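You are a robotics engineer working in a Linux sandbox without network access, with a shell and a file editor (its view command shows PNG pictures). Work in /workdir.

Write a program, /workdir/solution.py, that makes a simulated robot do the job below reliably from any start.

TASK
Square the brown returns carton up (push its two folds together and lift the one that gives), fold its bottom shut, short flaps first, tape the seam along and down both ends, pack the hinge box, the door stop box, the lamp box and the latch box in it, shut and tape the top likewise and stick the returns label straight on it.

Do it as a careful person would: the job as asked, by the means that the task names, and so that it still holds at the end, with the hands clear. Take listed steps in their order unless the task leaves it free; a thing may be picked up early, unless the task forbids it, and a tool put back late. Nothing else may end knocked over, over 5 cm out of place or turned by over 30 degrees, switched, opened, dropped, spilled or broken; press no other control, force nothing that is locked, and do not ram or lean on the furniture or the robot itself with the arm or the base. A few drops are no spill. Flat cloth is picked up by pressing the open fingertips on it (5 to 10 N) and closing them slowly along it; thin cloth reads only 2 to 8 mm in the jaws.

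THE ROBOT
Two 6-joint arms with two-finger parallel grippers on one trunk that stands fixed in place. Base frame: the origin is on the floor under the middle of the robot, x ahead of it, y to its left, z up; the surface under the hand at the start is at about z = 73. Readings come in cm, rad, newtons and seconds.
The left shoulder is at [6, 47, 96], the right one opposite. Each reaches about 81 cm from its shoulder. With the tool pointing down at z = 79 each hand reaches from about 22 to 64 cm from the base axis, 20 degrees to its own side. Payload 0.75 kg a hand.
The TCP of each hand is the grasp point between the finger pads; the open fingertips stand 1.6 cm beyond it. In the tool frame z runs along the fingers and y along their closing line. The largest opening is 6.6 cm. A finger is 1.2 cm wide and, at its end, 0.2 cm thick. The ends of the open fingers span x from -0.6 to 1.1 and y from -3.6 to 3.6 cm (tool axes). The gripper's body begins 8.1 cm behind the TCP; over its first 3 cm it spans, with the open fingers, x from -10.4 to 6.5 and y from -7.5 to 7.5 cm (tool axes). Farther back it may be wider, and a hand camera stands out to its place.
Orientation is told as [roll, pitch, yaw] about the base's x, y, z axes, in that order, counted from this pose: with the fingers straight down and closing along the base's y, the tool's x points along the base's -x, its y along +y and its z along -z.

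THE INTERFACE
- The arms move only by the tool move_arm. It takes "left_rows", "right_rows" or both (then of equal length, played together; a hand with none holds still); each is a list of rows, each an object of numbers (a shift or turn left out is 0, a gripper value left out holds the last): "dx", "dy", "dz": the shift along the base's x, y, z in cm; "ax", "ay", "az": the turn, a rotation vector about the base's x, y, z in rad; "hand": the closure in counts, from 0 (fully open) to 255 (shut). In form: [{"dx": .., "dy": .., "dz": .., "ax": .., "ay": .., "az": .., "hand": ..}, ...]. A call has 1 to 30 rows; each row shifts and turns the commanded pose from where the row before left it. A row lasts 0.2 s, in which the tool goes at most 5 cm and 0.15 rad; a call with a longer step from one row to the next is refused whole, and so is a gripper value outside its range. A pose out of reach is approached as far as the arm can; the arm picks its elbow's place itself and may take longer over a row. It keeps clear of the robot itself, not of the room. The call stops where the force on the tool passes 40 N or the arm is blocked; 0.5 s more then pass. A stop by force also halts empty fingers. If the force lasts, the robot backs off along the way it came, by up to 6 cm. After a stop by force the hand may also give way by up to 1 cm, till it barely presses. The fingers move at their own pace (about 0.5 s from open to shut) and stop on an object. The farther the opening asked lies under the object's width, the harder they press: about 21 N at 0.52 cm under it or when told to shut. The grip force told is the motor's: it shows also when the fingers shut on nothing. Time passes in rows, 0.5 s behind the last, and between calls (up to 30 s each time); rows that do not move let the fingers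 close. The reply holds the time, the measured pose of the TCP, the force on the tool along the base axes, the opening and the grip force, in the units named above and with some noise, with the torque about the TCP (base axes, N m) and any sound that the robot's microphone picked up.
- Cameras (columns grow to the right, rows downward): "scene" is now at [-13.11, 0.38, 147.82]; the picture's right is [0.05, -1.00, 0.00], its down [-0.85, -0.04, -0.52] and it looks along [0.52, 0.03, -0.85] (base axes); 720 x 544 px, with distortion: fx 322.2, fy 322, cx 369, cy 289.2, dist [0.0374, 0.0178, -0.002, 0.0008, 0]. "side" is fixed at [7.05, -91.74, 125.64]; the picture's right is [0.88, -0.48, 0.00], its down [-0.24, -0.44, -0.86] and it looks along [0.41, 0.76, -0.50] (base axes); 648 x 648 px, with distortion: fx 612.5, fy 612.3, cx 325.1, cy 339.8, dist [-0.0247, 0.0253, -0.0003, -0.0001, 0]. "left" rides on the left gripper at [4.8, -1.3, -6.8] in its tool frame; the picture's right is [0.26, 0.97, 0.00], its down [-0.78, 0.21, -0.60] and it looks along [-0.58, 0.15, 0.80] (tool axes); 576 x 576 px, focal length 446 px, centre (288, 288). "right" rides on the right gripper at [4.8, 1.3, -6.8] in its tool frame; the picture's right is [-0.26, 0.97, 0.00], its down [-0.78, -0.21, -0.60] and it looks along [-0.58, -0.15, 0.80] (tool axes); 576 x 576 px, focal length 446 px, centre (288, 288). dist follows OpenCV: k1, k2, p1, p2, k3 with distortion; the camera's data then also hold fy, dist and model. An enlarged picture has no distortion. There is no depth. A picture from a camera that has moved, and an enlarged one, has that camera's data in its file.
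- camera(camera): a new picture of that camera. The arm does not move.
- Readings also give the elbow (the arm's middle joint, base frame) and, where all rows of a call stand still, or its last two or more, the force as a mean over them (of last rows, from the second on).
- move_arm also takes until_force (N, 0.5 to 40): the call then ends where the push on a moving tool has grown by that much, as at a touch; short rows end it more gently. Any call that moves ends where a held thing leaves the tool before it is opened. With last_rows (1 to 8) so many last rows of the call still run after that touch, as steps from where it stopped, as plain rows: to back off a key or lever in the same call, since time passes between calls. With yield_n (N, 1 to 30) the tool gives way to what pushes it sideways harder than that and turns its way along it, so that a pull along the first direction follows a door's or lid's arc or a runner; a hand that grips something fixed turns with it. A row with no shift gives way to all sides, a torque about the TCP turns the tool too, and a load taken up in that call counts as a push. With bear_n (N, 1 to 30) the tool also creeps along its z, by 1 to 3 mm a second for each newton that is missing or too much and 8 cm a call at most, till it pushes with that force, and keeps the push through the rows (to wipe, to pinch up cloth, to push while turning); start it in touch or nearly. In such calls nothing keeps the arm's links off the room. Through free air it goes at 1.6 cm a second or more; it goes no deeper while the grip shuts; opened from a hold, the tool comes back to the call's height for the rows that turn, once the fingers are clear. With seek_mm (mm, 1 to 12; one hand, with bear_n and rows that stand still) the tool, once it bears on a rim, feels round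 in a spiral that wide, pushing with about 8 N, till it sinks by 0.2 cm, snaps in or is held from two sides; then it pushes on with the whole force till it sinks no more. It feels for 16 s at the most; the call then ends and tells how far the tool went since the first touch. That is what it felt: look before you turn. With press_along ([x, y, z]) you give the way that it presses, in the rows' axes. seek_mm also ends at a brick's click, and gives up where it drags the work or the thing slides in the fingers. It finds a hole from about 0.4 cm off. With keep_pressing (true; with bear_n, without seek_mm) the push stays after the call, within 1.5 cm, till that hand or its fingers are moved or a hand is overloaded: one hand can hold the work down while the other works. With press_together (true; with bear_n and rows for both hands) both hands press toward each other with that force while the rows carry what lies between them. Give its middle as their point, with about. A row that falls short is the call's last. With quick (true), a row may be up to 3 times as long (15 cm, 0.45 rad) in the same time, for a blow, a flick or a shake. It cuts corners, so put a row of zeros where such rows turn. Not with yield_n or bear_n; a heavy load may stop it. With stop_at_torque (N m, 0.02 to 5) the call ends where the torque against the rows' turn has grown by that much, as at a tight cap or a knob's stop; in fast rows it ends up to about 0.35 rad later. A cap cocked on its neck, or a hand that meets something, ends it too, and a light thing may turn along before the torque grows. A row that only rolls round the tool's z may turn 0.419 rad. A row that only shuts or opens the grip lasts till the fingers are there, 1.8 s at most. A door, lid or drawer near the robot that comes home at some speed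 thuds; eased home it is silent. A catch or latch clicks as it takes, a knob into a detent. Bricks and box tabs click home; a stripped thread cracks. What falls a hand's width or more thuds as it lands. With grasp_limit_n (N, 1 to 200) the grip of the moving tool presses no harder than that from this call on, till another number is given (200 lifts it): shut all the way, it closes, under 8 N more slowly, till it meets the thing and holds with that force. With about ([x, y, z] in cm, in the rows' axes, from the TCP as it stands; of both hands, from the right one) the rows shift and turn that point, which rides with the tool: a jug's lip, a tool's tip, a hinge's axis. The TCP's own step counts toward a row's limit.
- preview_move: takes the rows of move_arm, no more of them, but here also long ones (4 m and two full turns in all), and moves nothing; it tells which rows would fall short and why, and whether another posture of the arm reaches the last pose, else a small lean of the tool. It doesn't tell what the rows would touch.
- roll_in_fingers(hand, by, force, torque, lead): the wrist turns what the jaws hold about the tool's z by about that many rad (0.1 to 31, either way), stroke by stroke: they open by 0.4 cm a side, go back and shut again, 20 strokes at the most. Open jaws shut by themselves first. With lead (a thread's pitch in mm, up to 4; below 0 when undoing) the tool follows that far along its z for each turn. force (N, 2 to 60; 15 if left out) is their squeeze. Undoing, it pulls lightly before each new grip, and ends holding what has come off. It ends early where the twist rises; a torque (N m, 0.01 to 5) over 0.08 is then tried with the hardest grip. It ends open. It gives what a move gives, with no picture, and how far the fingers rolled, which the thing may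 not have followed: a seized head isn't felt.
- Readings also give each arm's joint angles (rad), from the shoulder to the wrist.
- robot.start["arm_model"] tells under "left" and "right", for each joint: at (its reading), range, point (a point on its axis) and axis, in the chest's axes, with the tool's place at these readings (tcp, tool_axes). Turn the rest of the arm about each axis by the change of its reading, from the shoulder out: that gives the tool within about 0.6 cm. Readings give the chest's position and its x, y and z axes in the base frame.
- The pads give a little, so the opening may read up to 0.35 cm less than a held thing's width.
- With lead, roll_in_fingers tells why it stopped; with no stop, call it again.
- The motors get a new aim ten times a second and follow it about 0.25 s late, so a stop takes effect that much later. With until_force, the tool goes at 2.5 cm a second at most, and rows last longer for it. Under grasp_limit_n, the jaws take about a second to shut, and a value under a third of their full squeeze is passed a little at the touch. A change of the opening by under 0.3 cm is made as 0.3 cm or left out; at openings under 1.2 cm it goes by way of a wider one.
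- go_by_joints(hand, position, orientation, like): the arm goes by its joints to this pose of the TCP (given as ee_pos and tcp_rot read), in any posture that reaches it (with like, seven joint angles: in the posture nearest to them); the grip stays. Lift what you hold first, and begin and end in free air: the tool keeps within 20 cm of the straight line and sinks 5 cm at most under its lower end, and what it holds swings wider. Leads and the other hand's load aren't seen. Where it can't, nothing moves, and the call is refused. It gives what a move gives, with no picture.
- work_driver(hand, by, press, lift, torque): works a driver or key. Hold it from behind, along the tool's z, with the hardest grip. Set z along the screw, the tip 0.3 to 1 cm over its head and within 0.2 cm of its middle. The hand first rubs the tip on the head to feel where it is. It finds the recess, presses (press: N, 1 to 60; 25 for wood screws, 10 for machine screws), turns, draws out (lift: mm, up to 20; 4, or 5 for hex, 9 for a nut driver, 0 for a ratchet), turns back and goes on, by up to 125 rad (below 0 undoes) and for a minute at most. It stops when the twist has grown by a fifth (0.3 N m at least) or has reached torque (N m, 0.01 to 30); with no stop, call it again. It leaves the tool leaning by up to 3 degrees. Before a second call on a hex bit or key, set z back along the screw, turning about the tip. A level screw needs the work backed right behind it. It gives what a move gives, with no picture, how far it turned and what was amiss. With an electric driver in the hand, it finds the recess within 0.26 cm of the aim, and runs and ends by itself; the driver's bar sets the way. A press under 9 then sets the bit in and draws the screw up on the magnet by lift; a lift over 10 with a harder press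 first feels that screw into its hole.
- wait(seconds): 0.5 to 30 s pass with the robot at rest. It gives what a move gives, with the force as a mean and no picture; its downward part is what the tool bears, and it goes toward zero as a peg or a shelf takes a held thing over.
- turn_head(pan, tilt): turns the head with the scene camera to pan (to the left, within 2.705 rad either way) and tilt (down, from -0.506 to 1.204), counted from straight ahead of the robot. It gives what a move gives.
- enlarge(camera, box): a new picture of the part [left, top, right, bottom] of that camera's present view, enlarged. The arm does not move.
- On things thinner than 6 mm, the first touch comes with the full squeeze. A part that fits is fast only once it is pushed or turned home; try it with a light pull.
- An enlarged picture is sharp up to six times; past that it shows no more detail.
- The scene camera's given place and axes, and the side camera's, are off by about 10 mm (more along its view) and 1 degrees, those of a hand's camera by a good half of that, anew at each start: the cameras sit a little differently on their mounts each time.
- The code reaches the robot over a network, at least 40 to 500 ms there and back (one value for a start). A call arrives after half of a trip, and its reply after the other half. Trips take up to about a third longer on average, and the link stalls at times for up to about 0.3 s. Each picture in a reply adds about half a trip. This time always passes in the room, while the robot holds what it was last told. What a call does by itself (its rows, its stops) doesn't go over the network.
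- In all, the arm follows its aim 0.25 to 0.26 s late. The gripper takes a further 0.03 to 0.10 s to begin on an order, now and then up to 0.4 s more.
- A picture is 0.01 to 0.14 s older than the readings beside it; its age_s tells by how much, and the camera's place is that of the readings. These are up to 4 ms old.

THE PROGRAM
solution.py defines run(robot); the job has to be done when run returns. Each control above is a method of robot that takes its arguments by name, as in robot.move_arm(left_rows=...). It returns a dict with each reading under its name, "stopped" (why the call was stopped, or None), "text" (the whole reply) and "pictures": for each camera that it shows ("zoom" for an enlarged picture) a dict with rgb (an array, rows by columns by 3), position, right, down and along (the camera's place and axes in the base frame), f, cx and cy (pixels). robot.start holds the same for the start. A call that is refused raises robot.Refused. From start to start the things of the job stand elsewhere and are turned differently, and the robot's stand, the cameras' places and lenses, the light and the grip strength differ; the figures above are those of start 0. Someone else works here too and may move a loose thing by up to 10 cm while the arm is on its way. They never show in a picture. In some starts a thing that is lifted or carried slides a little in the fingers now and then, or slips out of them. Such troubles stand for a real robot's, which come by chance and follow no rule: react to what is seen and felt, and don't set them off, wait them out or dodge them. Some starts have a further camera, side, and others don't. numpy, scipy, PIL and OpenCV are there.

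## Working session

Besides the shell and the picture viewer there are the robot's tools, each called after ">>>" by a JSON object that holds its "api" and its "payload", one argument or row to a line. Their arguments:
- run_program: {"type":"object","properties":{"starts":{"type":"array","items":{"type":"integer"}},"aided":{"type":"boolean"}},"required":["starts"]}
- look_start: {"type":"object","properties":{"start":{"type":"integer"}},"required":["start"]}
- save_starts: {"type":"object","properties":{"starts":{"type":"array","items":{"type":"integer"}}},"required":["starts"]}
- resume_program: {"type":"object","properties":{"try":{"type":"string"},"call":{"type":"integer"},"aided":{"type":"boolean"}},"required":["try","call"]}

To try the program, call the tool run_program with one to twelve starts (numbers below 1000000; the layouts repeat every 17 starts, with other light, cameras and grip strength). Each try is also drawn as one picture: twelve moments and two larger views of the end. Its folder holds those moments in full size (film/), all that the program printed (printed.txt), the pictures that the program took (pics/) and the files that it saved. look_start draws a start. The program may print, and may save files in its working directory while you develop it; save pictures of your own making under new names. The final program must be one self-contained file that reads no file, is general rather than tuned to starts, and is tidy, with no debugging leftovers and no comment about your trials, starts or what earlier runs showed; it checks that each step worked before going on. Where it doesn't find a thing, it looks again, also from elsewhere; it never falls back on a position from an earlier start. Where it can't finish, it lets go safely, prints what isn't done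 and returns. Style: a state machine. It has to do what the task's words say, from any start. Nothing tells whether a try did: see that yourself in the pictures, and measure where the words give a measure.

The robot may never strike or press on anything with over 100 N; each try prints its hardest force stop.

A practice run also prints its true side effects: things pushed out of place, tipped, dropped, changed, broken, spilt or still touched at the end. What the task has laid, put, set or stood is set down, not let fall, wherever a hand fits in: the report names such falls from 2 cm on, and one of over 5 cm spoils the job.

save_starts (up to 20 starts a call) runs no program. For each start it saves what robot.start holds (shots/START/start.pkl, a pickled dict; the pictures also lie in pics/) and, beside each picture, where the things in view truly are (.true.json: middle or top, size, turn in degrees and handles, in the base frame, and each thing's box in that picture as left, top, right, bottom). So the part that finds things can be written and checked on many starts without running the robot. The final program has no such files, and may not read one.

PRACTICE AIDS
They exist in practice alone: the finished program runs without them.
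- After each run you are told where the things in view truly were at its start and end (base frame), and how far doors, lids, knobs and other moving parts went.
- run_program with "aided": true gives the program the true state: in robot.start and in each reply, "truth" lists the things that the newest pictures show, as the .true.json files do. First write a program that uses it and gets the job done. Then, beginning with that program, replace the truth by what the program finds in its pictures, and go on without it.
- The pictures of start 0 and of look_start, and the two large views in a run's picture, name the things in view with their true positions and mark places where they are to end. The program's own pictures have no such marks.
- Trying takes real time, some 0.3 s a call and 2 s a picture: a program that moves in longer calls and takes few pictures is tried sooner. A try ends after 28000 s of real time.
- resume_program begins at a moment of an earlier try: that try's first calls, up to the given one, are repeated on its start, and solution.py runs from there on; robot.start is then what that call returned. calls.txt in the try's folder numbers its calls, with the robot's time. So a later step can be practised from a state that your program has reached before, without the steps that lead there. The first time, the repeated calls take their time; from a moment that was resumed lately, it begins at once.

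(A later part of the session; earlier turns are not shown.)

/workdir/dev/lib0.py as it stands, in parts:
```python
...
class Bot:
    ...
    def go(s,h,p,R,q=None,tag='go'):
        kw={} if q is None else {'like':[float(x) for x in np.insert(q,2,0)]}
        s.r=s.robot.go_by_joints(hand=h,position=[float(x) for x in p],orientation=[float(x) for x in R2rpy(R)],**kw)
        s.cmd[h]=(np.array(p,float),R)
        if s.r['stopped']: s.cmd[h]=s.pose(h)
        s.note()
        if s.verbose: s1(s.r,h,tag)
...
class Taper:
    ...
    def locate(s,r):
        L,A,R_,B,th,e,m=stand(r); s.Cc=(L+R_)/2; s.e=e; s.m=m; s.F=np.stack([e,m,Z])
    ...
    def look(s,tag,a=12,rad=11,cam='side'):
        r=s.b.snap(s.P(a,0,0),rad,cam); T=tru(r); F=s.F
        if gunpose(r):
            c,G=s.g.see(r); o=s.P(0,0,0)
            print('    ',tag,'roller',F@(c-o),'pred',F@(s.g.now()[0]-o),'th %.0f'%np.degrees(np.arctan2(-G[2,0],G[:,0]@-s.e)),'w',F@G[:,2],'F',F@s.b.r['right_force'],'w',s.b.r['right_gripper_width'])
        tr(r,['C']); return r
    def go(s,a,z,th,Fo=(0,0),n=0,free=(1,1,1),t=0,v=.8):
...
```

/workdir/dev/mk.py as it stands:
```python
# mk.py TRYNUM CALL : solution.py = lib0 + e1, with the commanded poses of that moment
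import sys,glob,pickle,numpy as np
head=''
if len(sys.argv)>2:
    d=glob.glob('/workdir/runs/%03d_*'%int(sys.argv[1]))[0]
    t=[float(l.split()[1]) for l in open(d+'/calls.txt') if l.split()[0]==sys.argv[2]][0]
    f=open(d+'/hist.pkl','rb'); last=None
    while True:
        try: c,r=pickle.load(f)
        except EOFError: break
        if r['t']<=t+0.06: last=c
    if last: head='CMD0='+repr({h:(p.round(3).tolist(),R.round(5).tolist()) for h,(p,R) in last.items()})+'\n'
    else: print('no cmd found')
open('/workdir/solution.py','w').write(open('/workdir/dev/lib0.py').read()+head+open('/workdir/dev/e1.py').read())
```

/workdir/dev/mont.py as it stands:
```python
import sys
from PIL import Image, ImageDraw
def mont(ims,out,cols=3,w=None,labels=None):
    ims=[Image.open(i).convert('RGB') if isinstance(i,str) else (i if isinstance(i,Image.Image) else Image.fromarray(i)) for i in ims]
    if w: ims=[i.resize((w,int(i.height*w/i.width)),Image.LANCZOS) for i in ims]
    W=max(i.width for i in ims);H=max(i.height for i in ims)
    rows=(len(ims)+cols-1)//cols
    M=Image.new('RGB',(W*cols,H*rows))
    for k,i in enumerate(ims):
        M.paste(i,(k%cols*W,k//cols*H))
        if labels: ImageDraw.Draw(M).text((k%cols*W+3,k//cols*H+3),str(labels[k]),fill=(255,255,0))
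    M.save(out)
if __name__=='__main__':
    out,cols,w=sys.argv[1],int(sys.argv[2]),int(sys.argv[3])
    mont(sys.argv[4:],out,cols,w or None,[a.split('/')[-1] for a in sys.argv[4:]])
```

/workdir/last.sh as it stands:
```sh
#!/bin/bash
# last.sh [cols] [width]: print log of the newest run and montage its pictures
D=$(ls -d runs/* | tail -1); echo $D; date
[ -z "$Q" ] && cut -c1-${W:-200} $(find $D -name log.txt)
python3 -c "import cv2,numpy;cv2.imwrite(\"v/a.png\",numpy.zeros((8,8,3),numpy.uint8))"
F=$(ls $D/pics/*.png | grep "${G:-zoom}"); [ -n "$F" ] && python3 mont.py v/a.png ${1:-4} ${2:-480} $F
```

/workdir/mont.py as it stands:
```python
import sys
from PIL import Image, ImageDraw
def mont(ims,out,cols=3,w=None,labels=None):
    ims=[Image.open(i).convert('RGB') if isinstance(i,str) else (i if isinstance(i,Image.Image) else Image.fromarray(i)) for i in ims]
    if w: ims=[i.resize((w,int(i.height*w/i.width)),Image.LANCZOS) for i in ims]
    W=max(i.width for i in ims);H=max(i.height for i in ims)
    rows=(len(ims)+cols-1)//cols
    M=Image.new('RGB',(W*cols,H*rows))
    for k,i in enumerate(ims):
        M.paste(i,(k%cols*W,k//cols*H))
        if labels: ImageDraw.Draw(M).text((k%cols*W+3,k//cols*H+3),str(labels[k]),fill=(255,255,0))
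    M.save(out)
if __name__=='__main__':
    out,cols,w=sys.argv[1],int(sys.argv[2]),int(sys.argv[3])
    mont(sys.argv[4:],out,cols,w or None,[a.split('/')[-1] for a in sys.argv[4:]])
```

View /workdir/v/a.png

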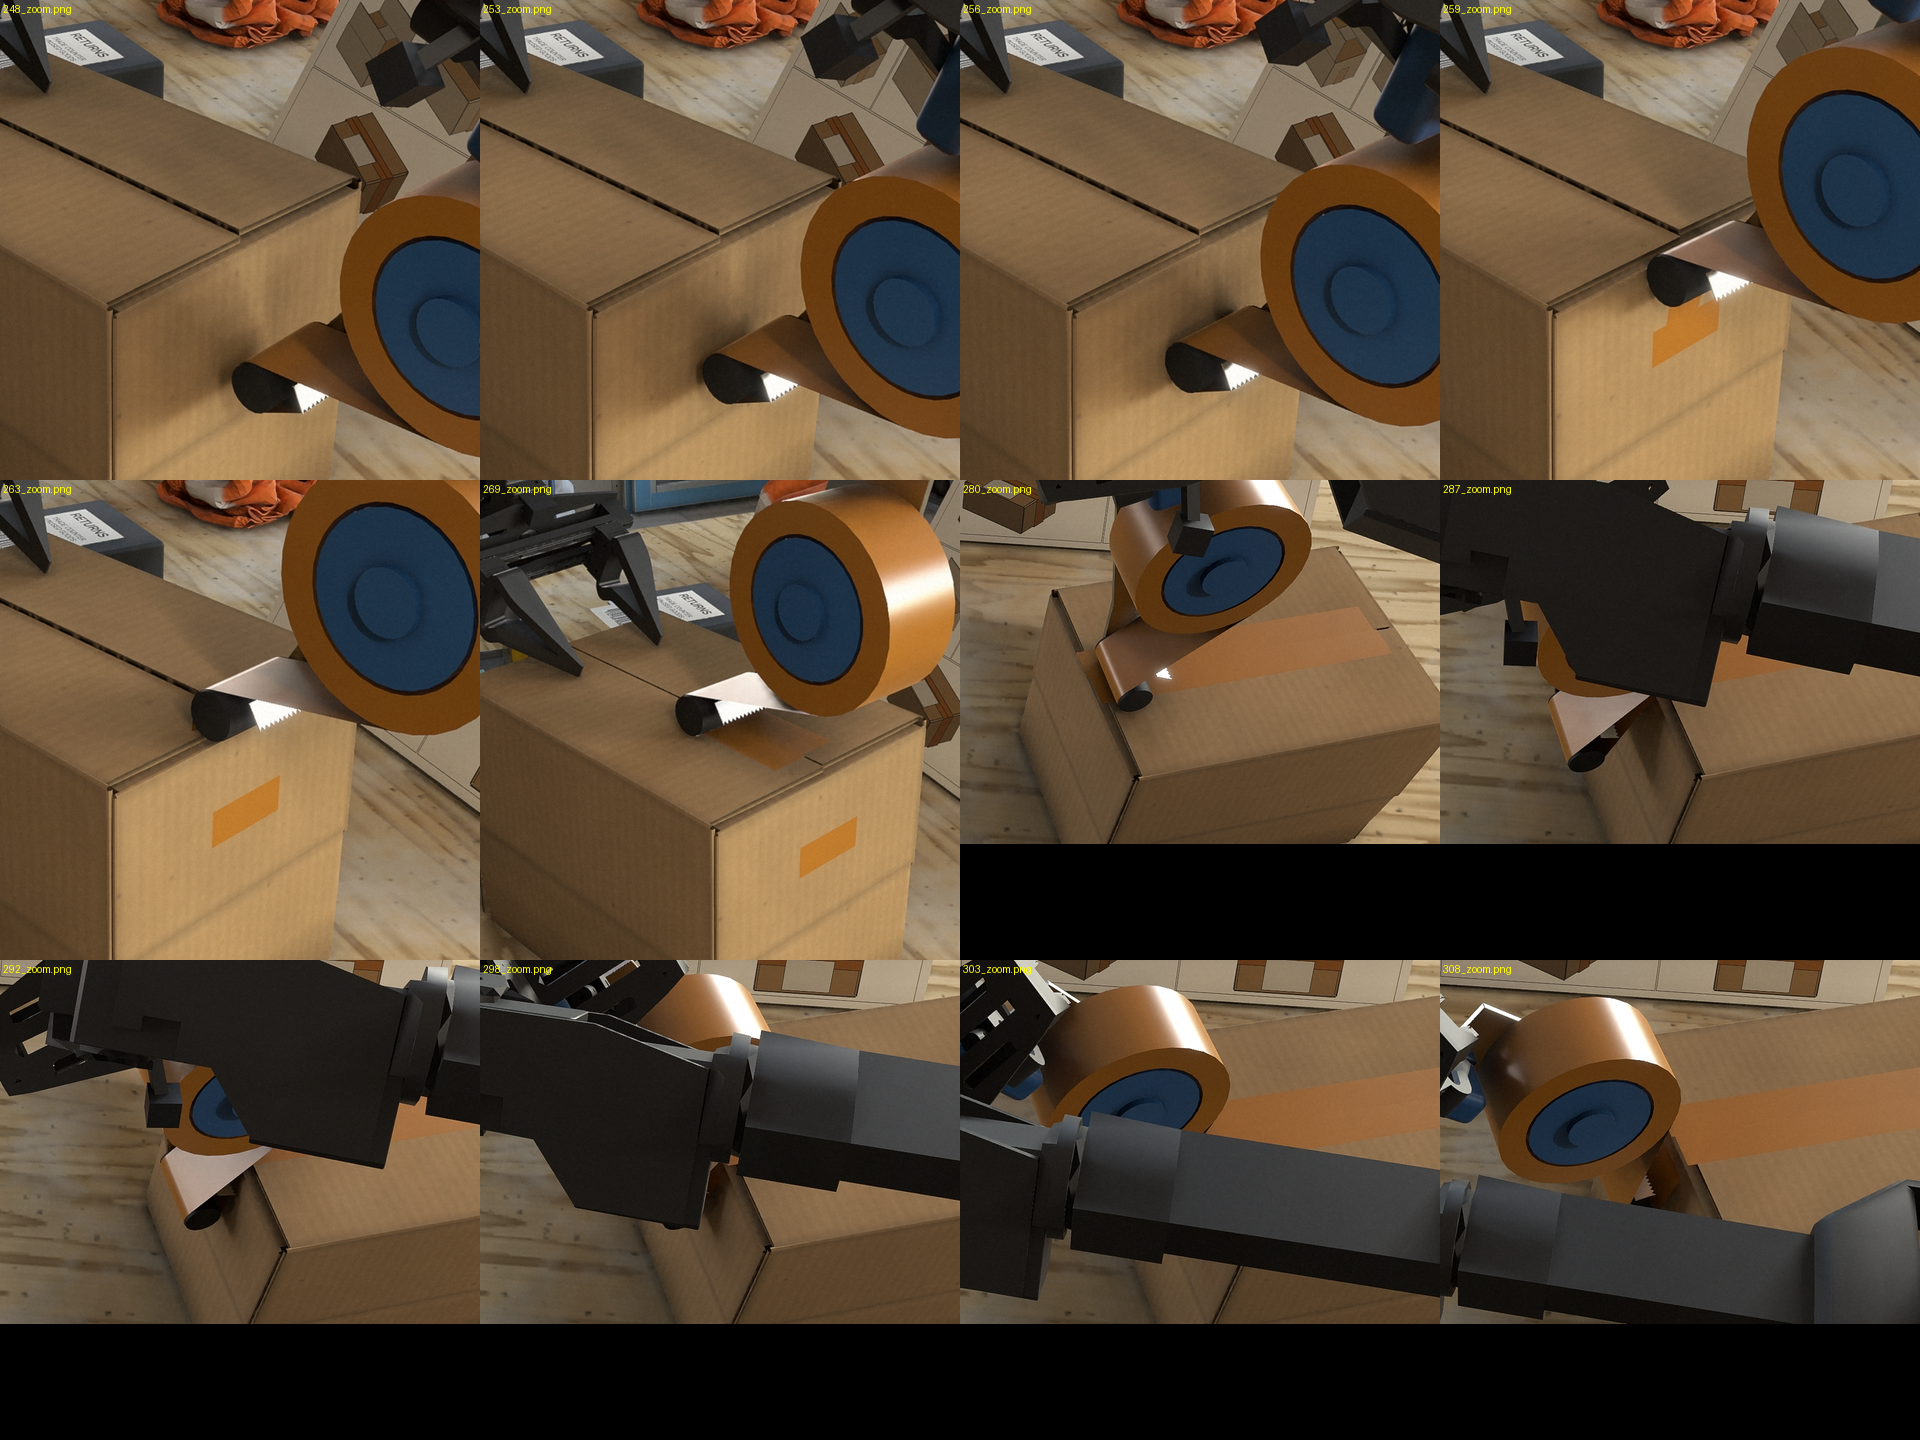

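```bash
cd /workdir
tail -3 runs/051_start14/calls.txt; cat > dev/e1.py <<'E'
def run(robot):
    b=Bot(robot); t=Taper(b); h='right'
    t.go(-14.5,-4.5,146,n=2); t.look('near',-12,12,'scene')
    for s in(-13.6,-13.1,-12.6,-12.1):
        t.go(s,-4.5,146,v=.3); t.look('slow',-12,12,'scene')
    t.locate(robot.camera(camera='scene'))
    t.go(-15,-4.5,146,n=2); t.go(-12.4,-4.5,146,v=3); t.look('tap',-12,12,'scene')
    t.go(-16,0,140); t.go(-10,12,100,v=2); t.go(15,12,80,v=2);  t.look('away',-12,12,'scene')
E
python3 dev/mk.py 51 257
```

```text
256 275.2 s move_arm
257 276.0 s move_arm
258 276.0 s enlarge
```

>>> {"api": "resume_program", "payload": {
  "try": "051_start14",
  "call": 257,
  "aided": true
}}

```text
start 14: the program ran to its end; ended at 296 s after 25 calls; force stops 0; side effects: returns gun is still touched; picture: runs/052_start14/film.png
truly, at the start (base frame, cm): brown returns carton middle [42.0, -11.8, 73.2], turned -90.0 degrees; hinge box middle [32.9, 24.1, 74.9], turned -95.0 degrees; brown returns carton inside top [37.5, -11.8, 81.8], turned -90.0 degrees; door stop box middle [31.9, 13.9, 75.4], turned -95.0 degrees; lamp box middle [40.7, 23.3, 76.3], turned -95.0 degrees; latch box middle [39.9, 13.1, 75.1], turned -95.0 degrees; returns label middle [51.9, 15.7, 80.5], turned -90.0 degrees; brown returns carton left bottom flap middle [33.0, -8.3, 73.9], turned to 0.0 degrees (shut 90.0, open 0.0); brown returns carton front bottom flap middle [32.6, -11.8, 73.2], turned to 0.0 degrees (shut 90.0, open 0.0); brown returns carton left wall middle [42.0, -8.3, 73.9], turned to 2.0 degrees (shut 90.0, open 0.0); brown returns carton back bottom flap middle [32.6, -28.8, 74.2], turned to 0.0 degrees (shut 90.0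, open 0.0); brown returns carton back wall middle [42.0, -28.8, 74.2], turned to 178.0 degrees (shut 90.0, open 0.0); brown returns carton left top flap middle [51.0, -8.3, 73.9], turned to 0.0 degrees (shut 90.0, open 0.0); brown returns carton front top flap middle [51.4, -11.8, 73.2], turned to 0.0 degrees (shut 90.0, open 0.0); brown returns carton right bottom flap middle [33.0, -32.3, 73.5], turned to -0.0 degrees (shut 90.0, open 0.0); spares tray middle [36.4, 18.5, 73.6], turned -95.0 degrees
truly, at the end (base frame, cm): brown returns carton middle [29.2, -32.3, 86.6], turned -75.0 degrees; hinge box middle [32.9, 24.1, 74.9], turned -95.0 degrees; brown returns carton inside top [37.6, -30.1, 91.1], turned -75.0 degrees; door stop box middle [31.9, 13.9, 75.4], turned -95.0 degrees; lamp box middle [40.7, 23.3, 76.3], turned -95.0 degrees; latch box middle [39.9, 13.1, 75.1], turned -95.0 degrees; returns label middle [51.9, 15.7, 80.5], turned -90.0 degrees; blue tape gun middle [43.2, -50.2, 116.9], turned 105.0 degrees; spares tray middle [36.4, 18.5, 73.6], turned -95.0 degrees; label feeder middle [54.5, 15.7, 76.7], turned -90.0 degrees; brown returns carton right bottom flap middle [39.5, -37.6, 91.3], turned to 90.0 degrees (shut 90.0, open 0.0); brown returns carton right wall middle [40.7, -41.8, 86.6], turned to 90.7 degrees (shut 90.0, open 0.0); brown returns carton back bottom flap middle [41.7, -28.8, 91.7], turned to 90.3 degrees (shut 90.0, open 0.0); brown returns carton front bottom flap middle [33.4, -31.2, 91.7], turned to 90.2 degrees (shut 90.0, open 0.0); brown returns carton left wall middle [34.4, -18.2, 86.6], turned to 90.7 degrees (shut 90.0, open 0.0); brown returns carton back wall middle [45.9, -27.7, 86.6], turned to 89.3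 degrees (shut 90.0, open 0.0)
truly, parts that move: brown returns carton left bottom flap turns from 90 (shut) to 0 (open) degrees: 0 at the start, 0 to 90 on the way, 90 at the end; brown returns carton front bottom flap turns from 90 (shut) to 0 (open) degrees: 0 at the start, 0 to 90.3 on the way, 90.2 at the end; brown returns carton left wall turns from 90 (shut) to 0 (open) degrees: 2 at the start, 2 to 90.7 on the way, 90.7 at the end; brown returns carton back bottom flap turns from 90 (shut) to 0 (open) degrees: 0 at the start, 0 to 90.3 on the way, 90.3 at the end; brown returns carton back wall turns from 90 (shut) to 0 (open) degrees: 178 at the start, 89.3 to 178 on the way, 89.3 at the end; brown returns carton left top flap turns from 90 (shut) to 0 (open) degrees: 0 at the start, -1 to 0 on the way, -1 at the end; brown returns carton front top flap turns from 90 (shut) to 0 (open) degrees: 0 at the start, 0 to 5.3 on the way, 5.2 at the end; brown returns carton right bottom flap turns from 90 (shut) to 0 (open) degrees: -0 at the start, -0 to 90 on the way, 90 at the end
```

```bash
cd /workdir; W=230 ./last.sh 4 480 | grep -v "^ t="
```

```text
runs/052_start14
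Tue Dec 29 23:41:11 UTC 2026
     near roller [-14.63  -0.01  -4.72] pred [-14.44  -0.04  -4.54] th 146 w [-0.01 -1.   -0.  ] F [14.54 -6.22 -4.6 ] w 2.18
   T Bb:90 Bw:89 C:[28.3, -29.6, 86.6] y-74.0 t90 z[81.6, 91.7]  Fb:90 Lb:90 Lt:-1 Lw:91 Rb:90
     slow roller [-13.51  -0.13  -5.53] pred [-13.49  -0.14  -5.4 ] th 147 w [-0.01 -1.   -0.  ] F [-16.58   6.71  -4.9 ] w 2.18
   T Bb:90 Bw:89 C:[28.4, -29.9, 86.6] y-74.0 t90 z[81.6, 91.7]  Fb:90 Lb:90 Lt:-1 Lw:91 Rb:90
     slow roller [-13.    -0.17  -5.43] pred [-12.92  -0.19  -5.32] th 147 w [-0.01 -1.   -0.  ] F [-15.91   6.52  -4.3 ] w 2.18
   T Bb:90 Bw:89 C:[28.5, -30.3, 86.6] y-74.0 t90 z[81.6, 91.7]  Fb:90 Lb:90 Lt:-1 Lw:91 Rb:90
     slow roller [-12.56  -0.09  -5.43] pred [-12.47  -0.05  -5.41] th 147 w [-0.01 -1.   -0.  ] F [-14.73   6.28  -5.1 ] w 2.18
   T Bb:90 Bw:89 C:[28.7, -30.7, 86.6] y-74.0 t90 z[81.6, 91.7]  Fb:90 Lb:90 Lt:-1 Lw:91 Rb:90
     slow roller [-11.94  -0.02  -5.51] pred [-11.91  -0.1   -5.42] th 148 w [ 0. -1.  0.] F [-14.8    7.13  -5.2 ] w 2.18
   T Bb:90 Bw:89 C:[28.8, -31.2, 86.6] y-75.0 t90 z[81.6, 91.7]  Fb:90 Lb:90 Lt:-1 Lw:91 Rb:90
     tap roller [-12.61  -0.08  -5.43] pred [-12.61  -0.04  -5.39] th 147 w [-0.01 -1.    0.  ] F [-13.46   5.34  -5.1 ] w 2.18
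   T Bb:90 Bw:89 C:[29.2, -32.2, 86.6] y-75.0 t90 z[81.6, 91.7]  Fb:90 Lb:90 Lt:-1 Lw:91 Rb:90
    ! -10 12 100 ['heard: snap']
     away roller [14.35  0.19 12.48] pred [14.72 -0.2  11.79] th 78 w [-0.02 -1.    0.  ] F [ -2.88  -5.42 -10.4 ] w 2.18
   T Bb:90 Bw:89 C:[29.2, -32.3, 86.6] y-75.0 t90 z[81.6, 91.7]  Fb:90 Lb:90 Lw:91 Rb:90 Rw:91
```

View /workdir/v/a.png

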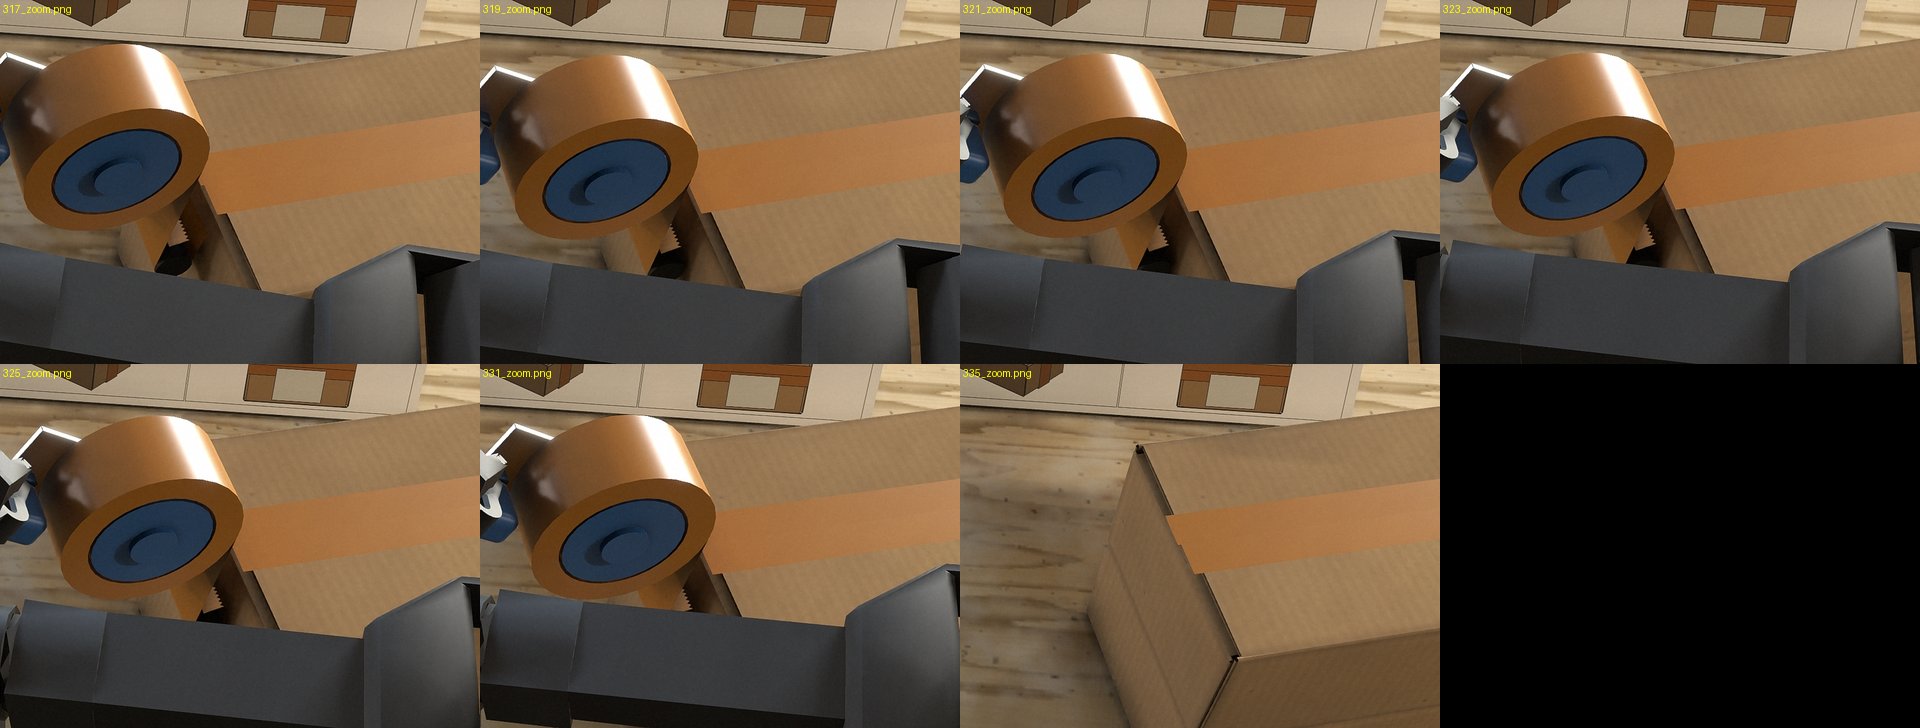

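```bash
cd /workdir; ls; ls dev runs | head -120
```

```text
dev
last.sh
logs.sh
mont.py
pics
runs
shots
solution.py
start0
v
dev:
cam.py
e1.py
fit.py
g1.py
geo.py
lay.py
lib0.py
mk.py
mont.py
p1.py
p2.py
p3.py
t1.py

runs:
002_start0
003_start0
004_start0
005_start0
006_start0
007_start0
008_start0
009_start0
010_start0
011_start0
012_start0
013_start0
014_start0
015_start15
016_start14
016_start15
017_start14
018_start14
019_start14
020_start14
021_start14
022_start14
023_start14
024_start14
025_start14
026_start14
027_start14
028_start14
029_start14
030_start14
031_start14
032_start14
033_start14
034_start14
035_start14
036_start14
037_start14
038_start14
039_start14
040_start14
041_start14
042_start14
043_start14
044_start14
045_start14
046_start14
047_start14
048_start14
049_start14
050_start14
051_start14
052_start14
```

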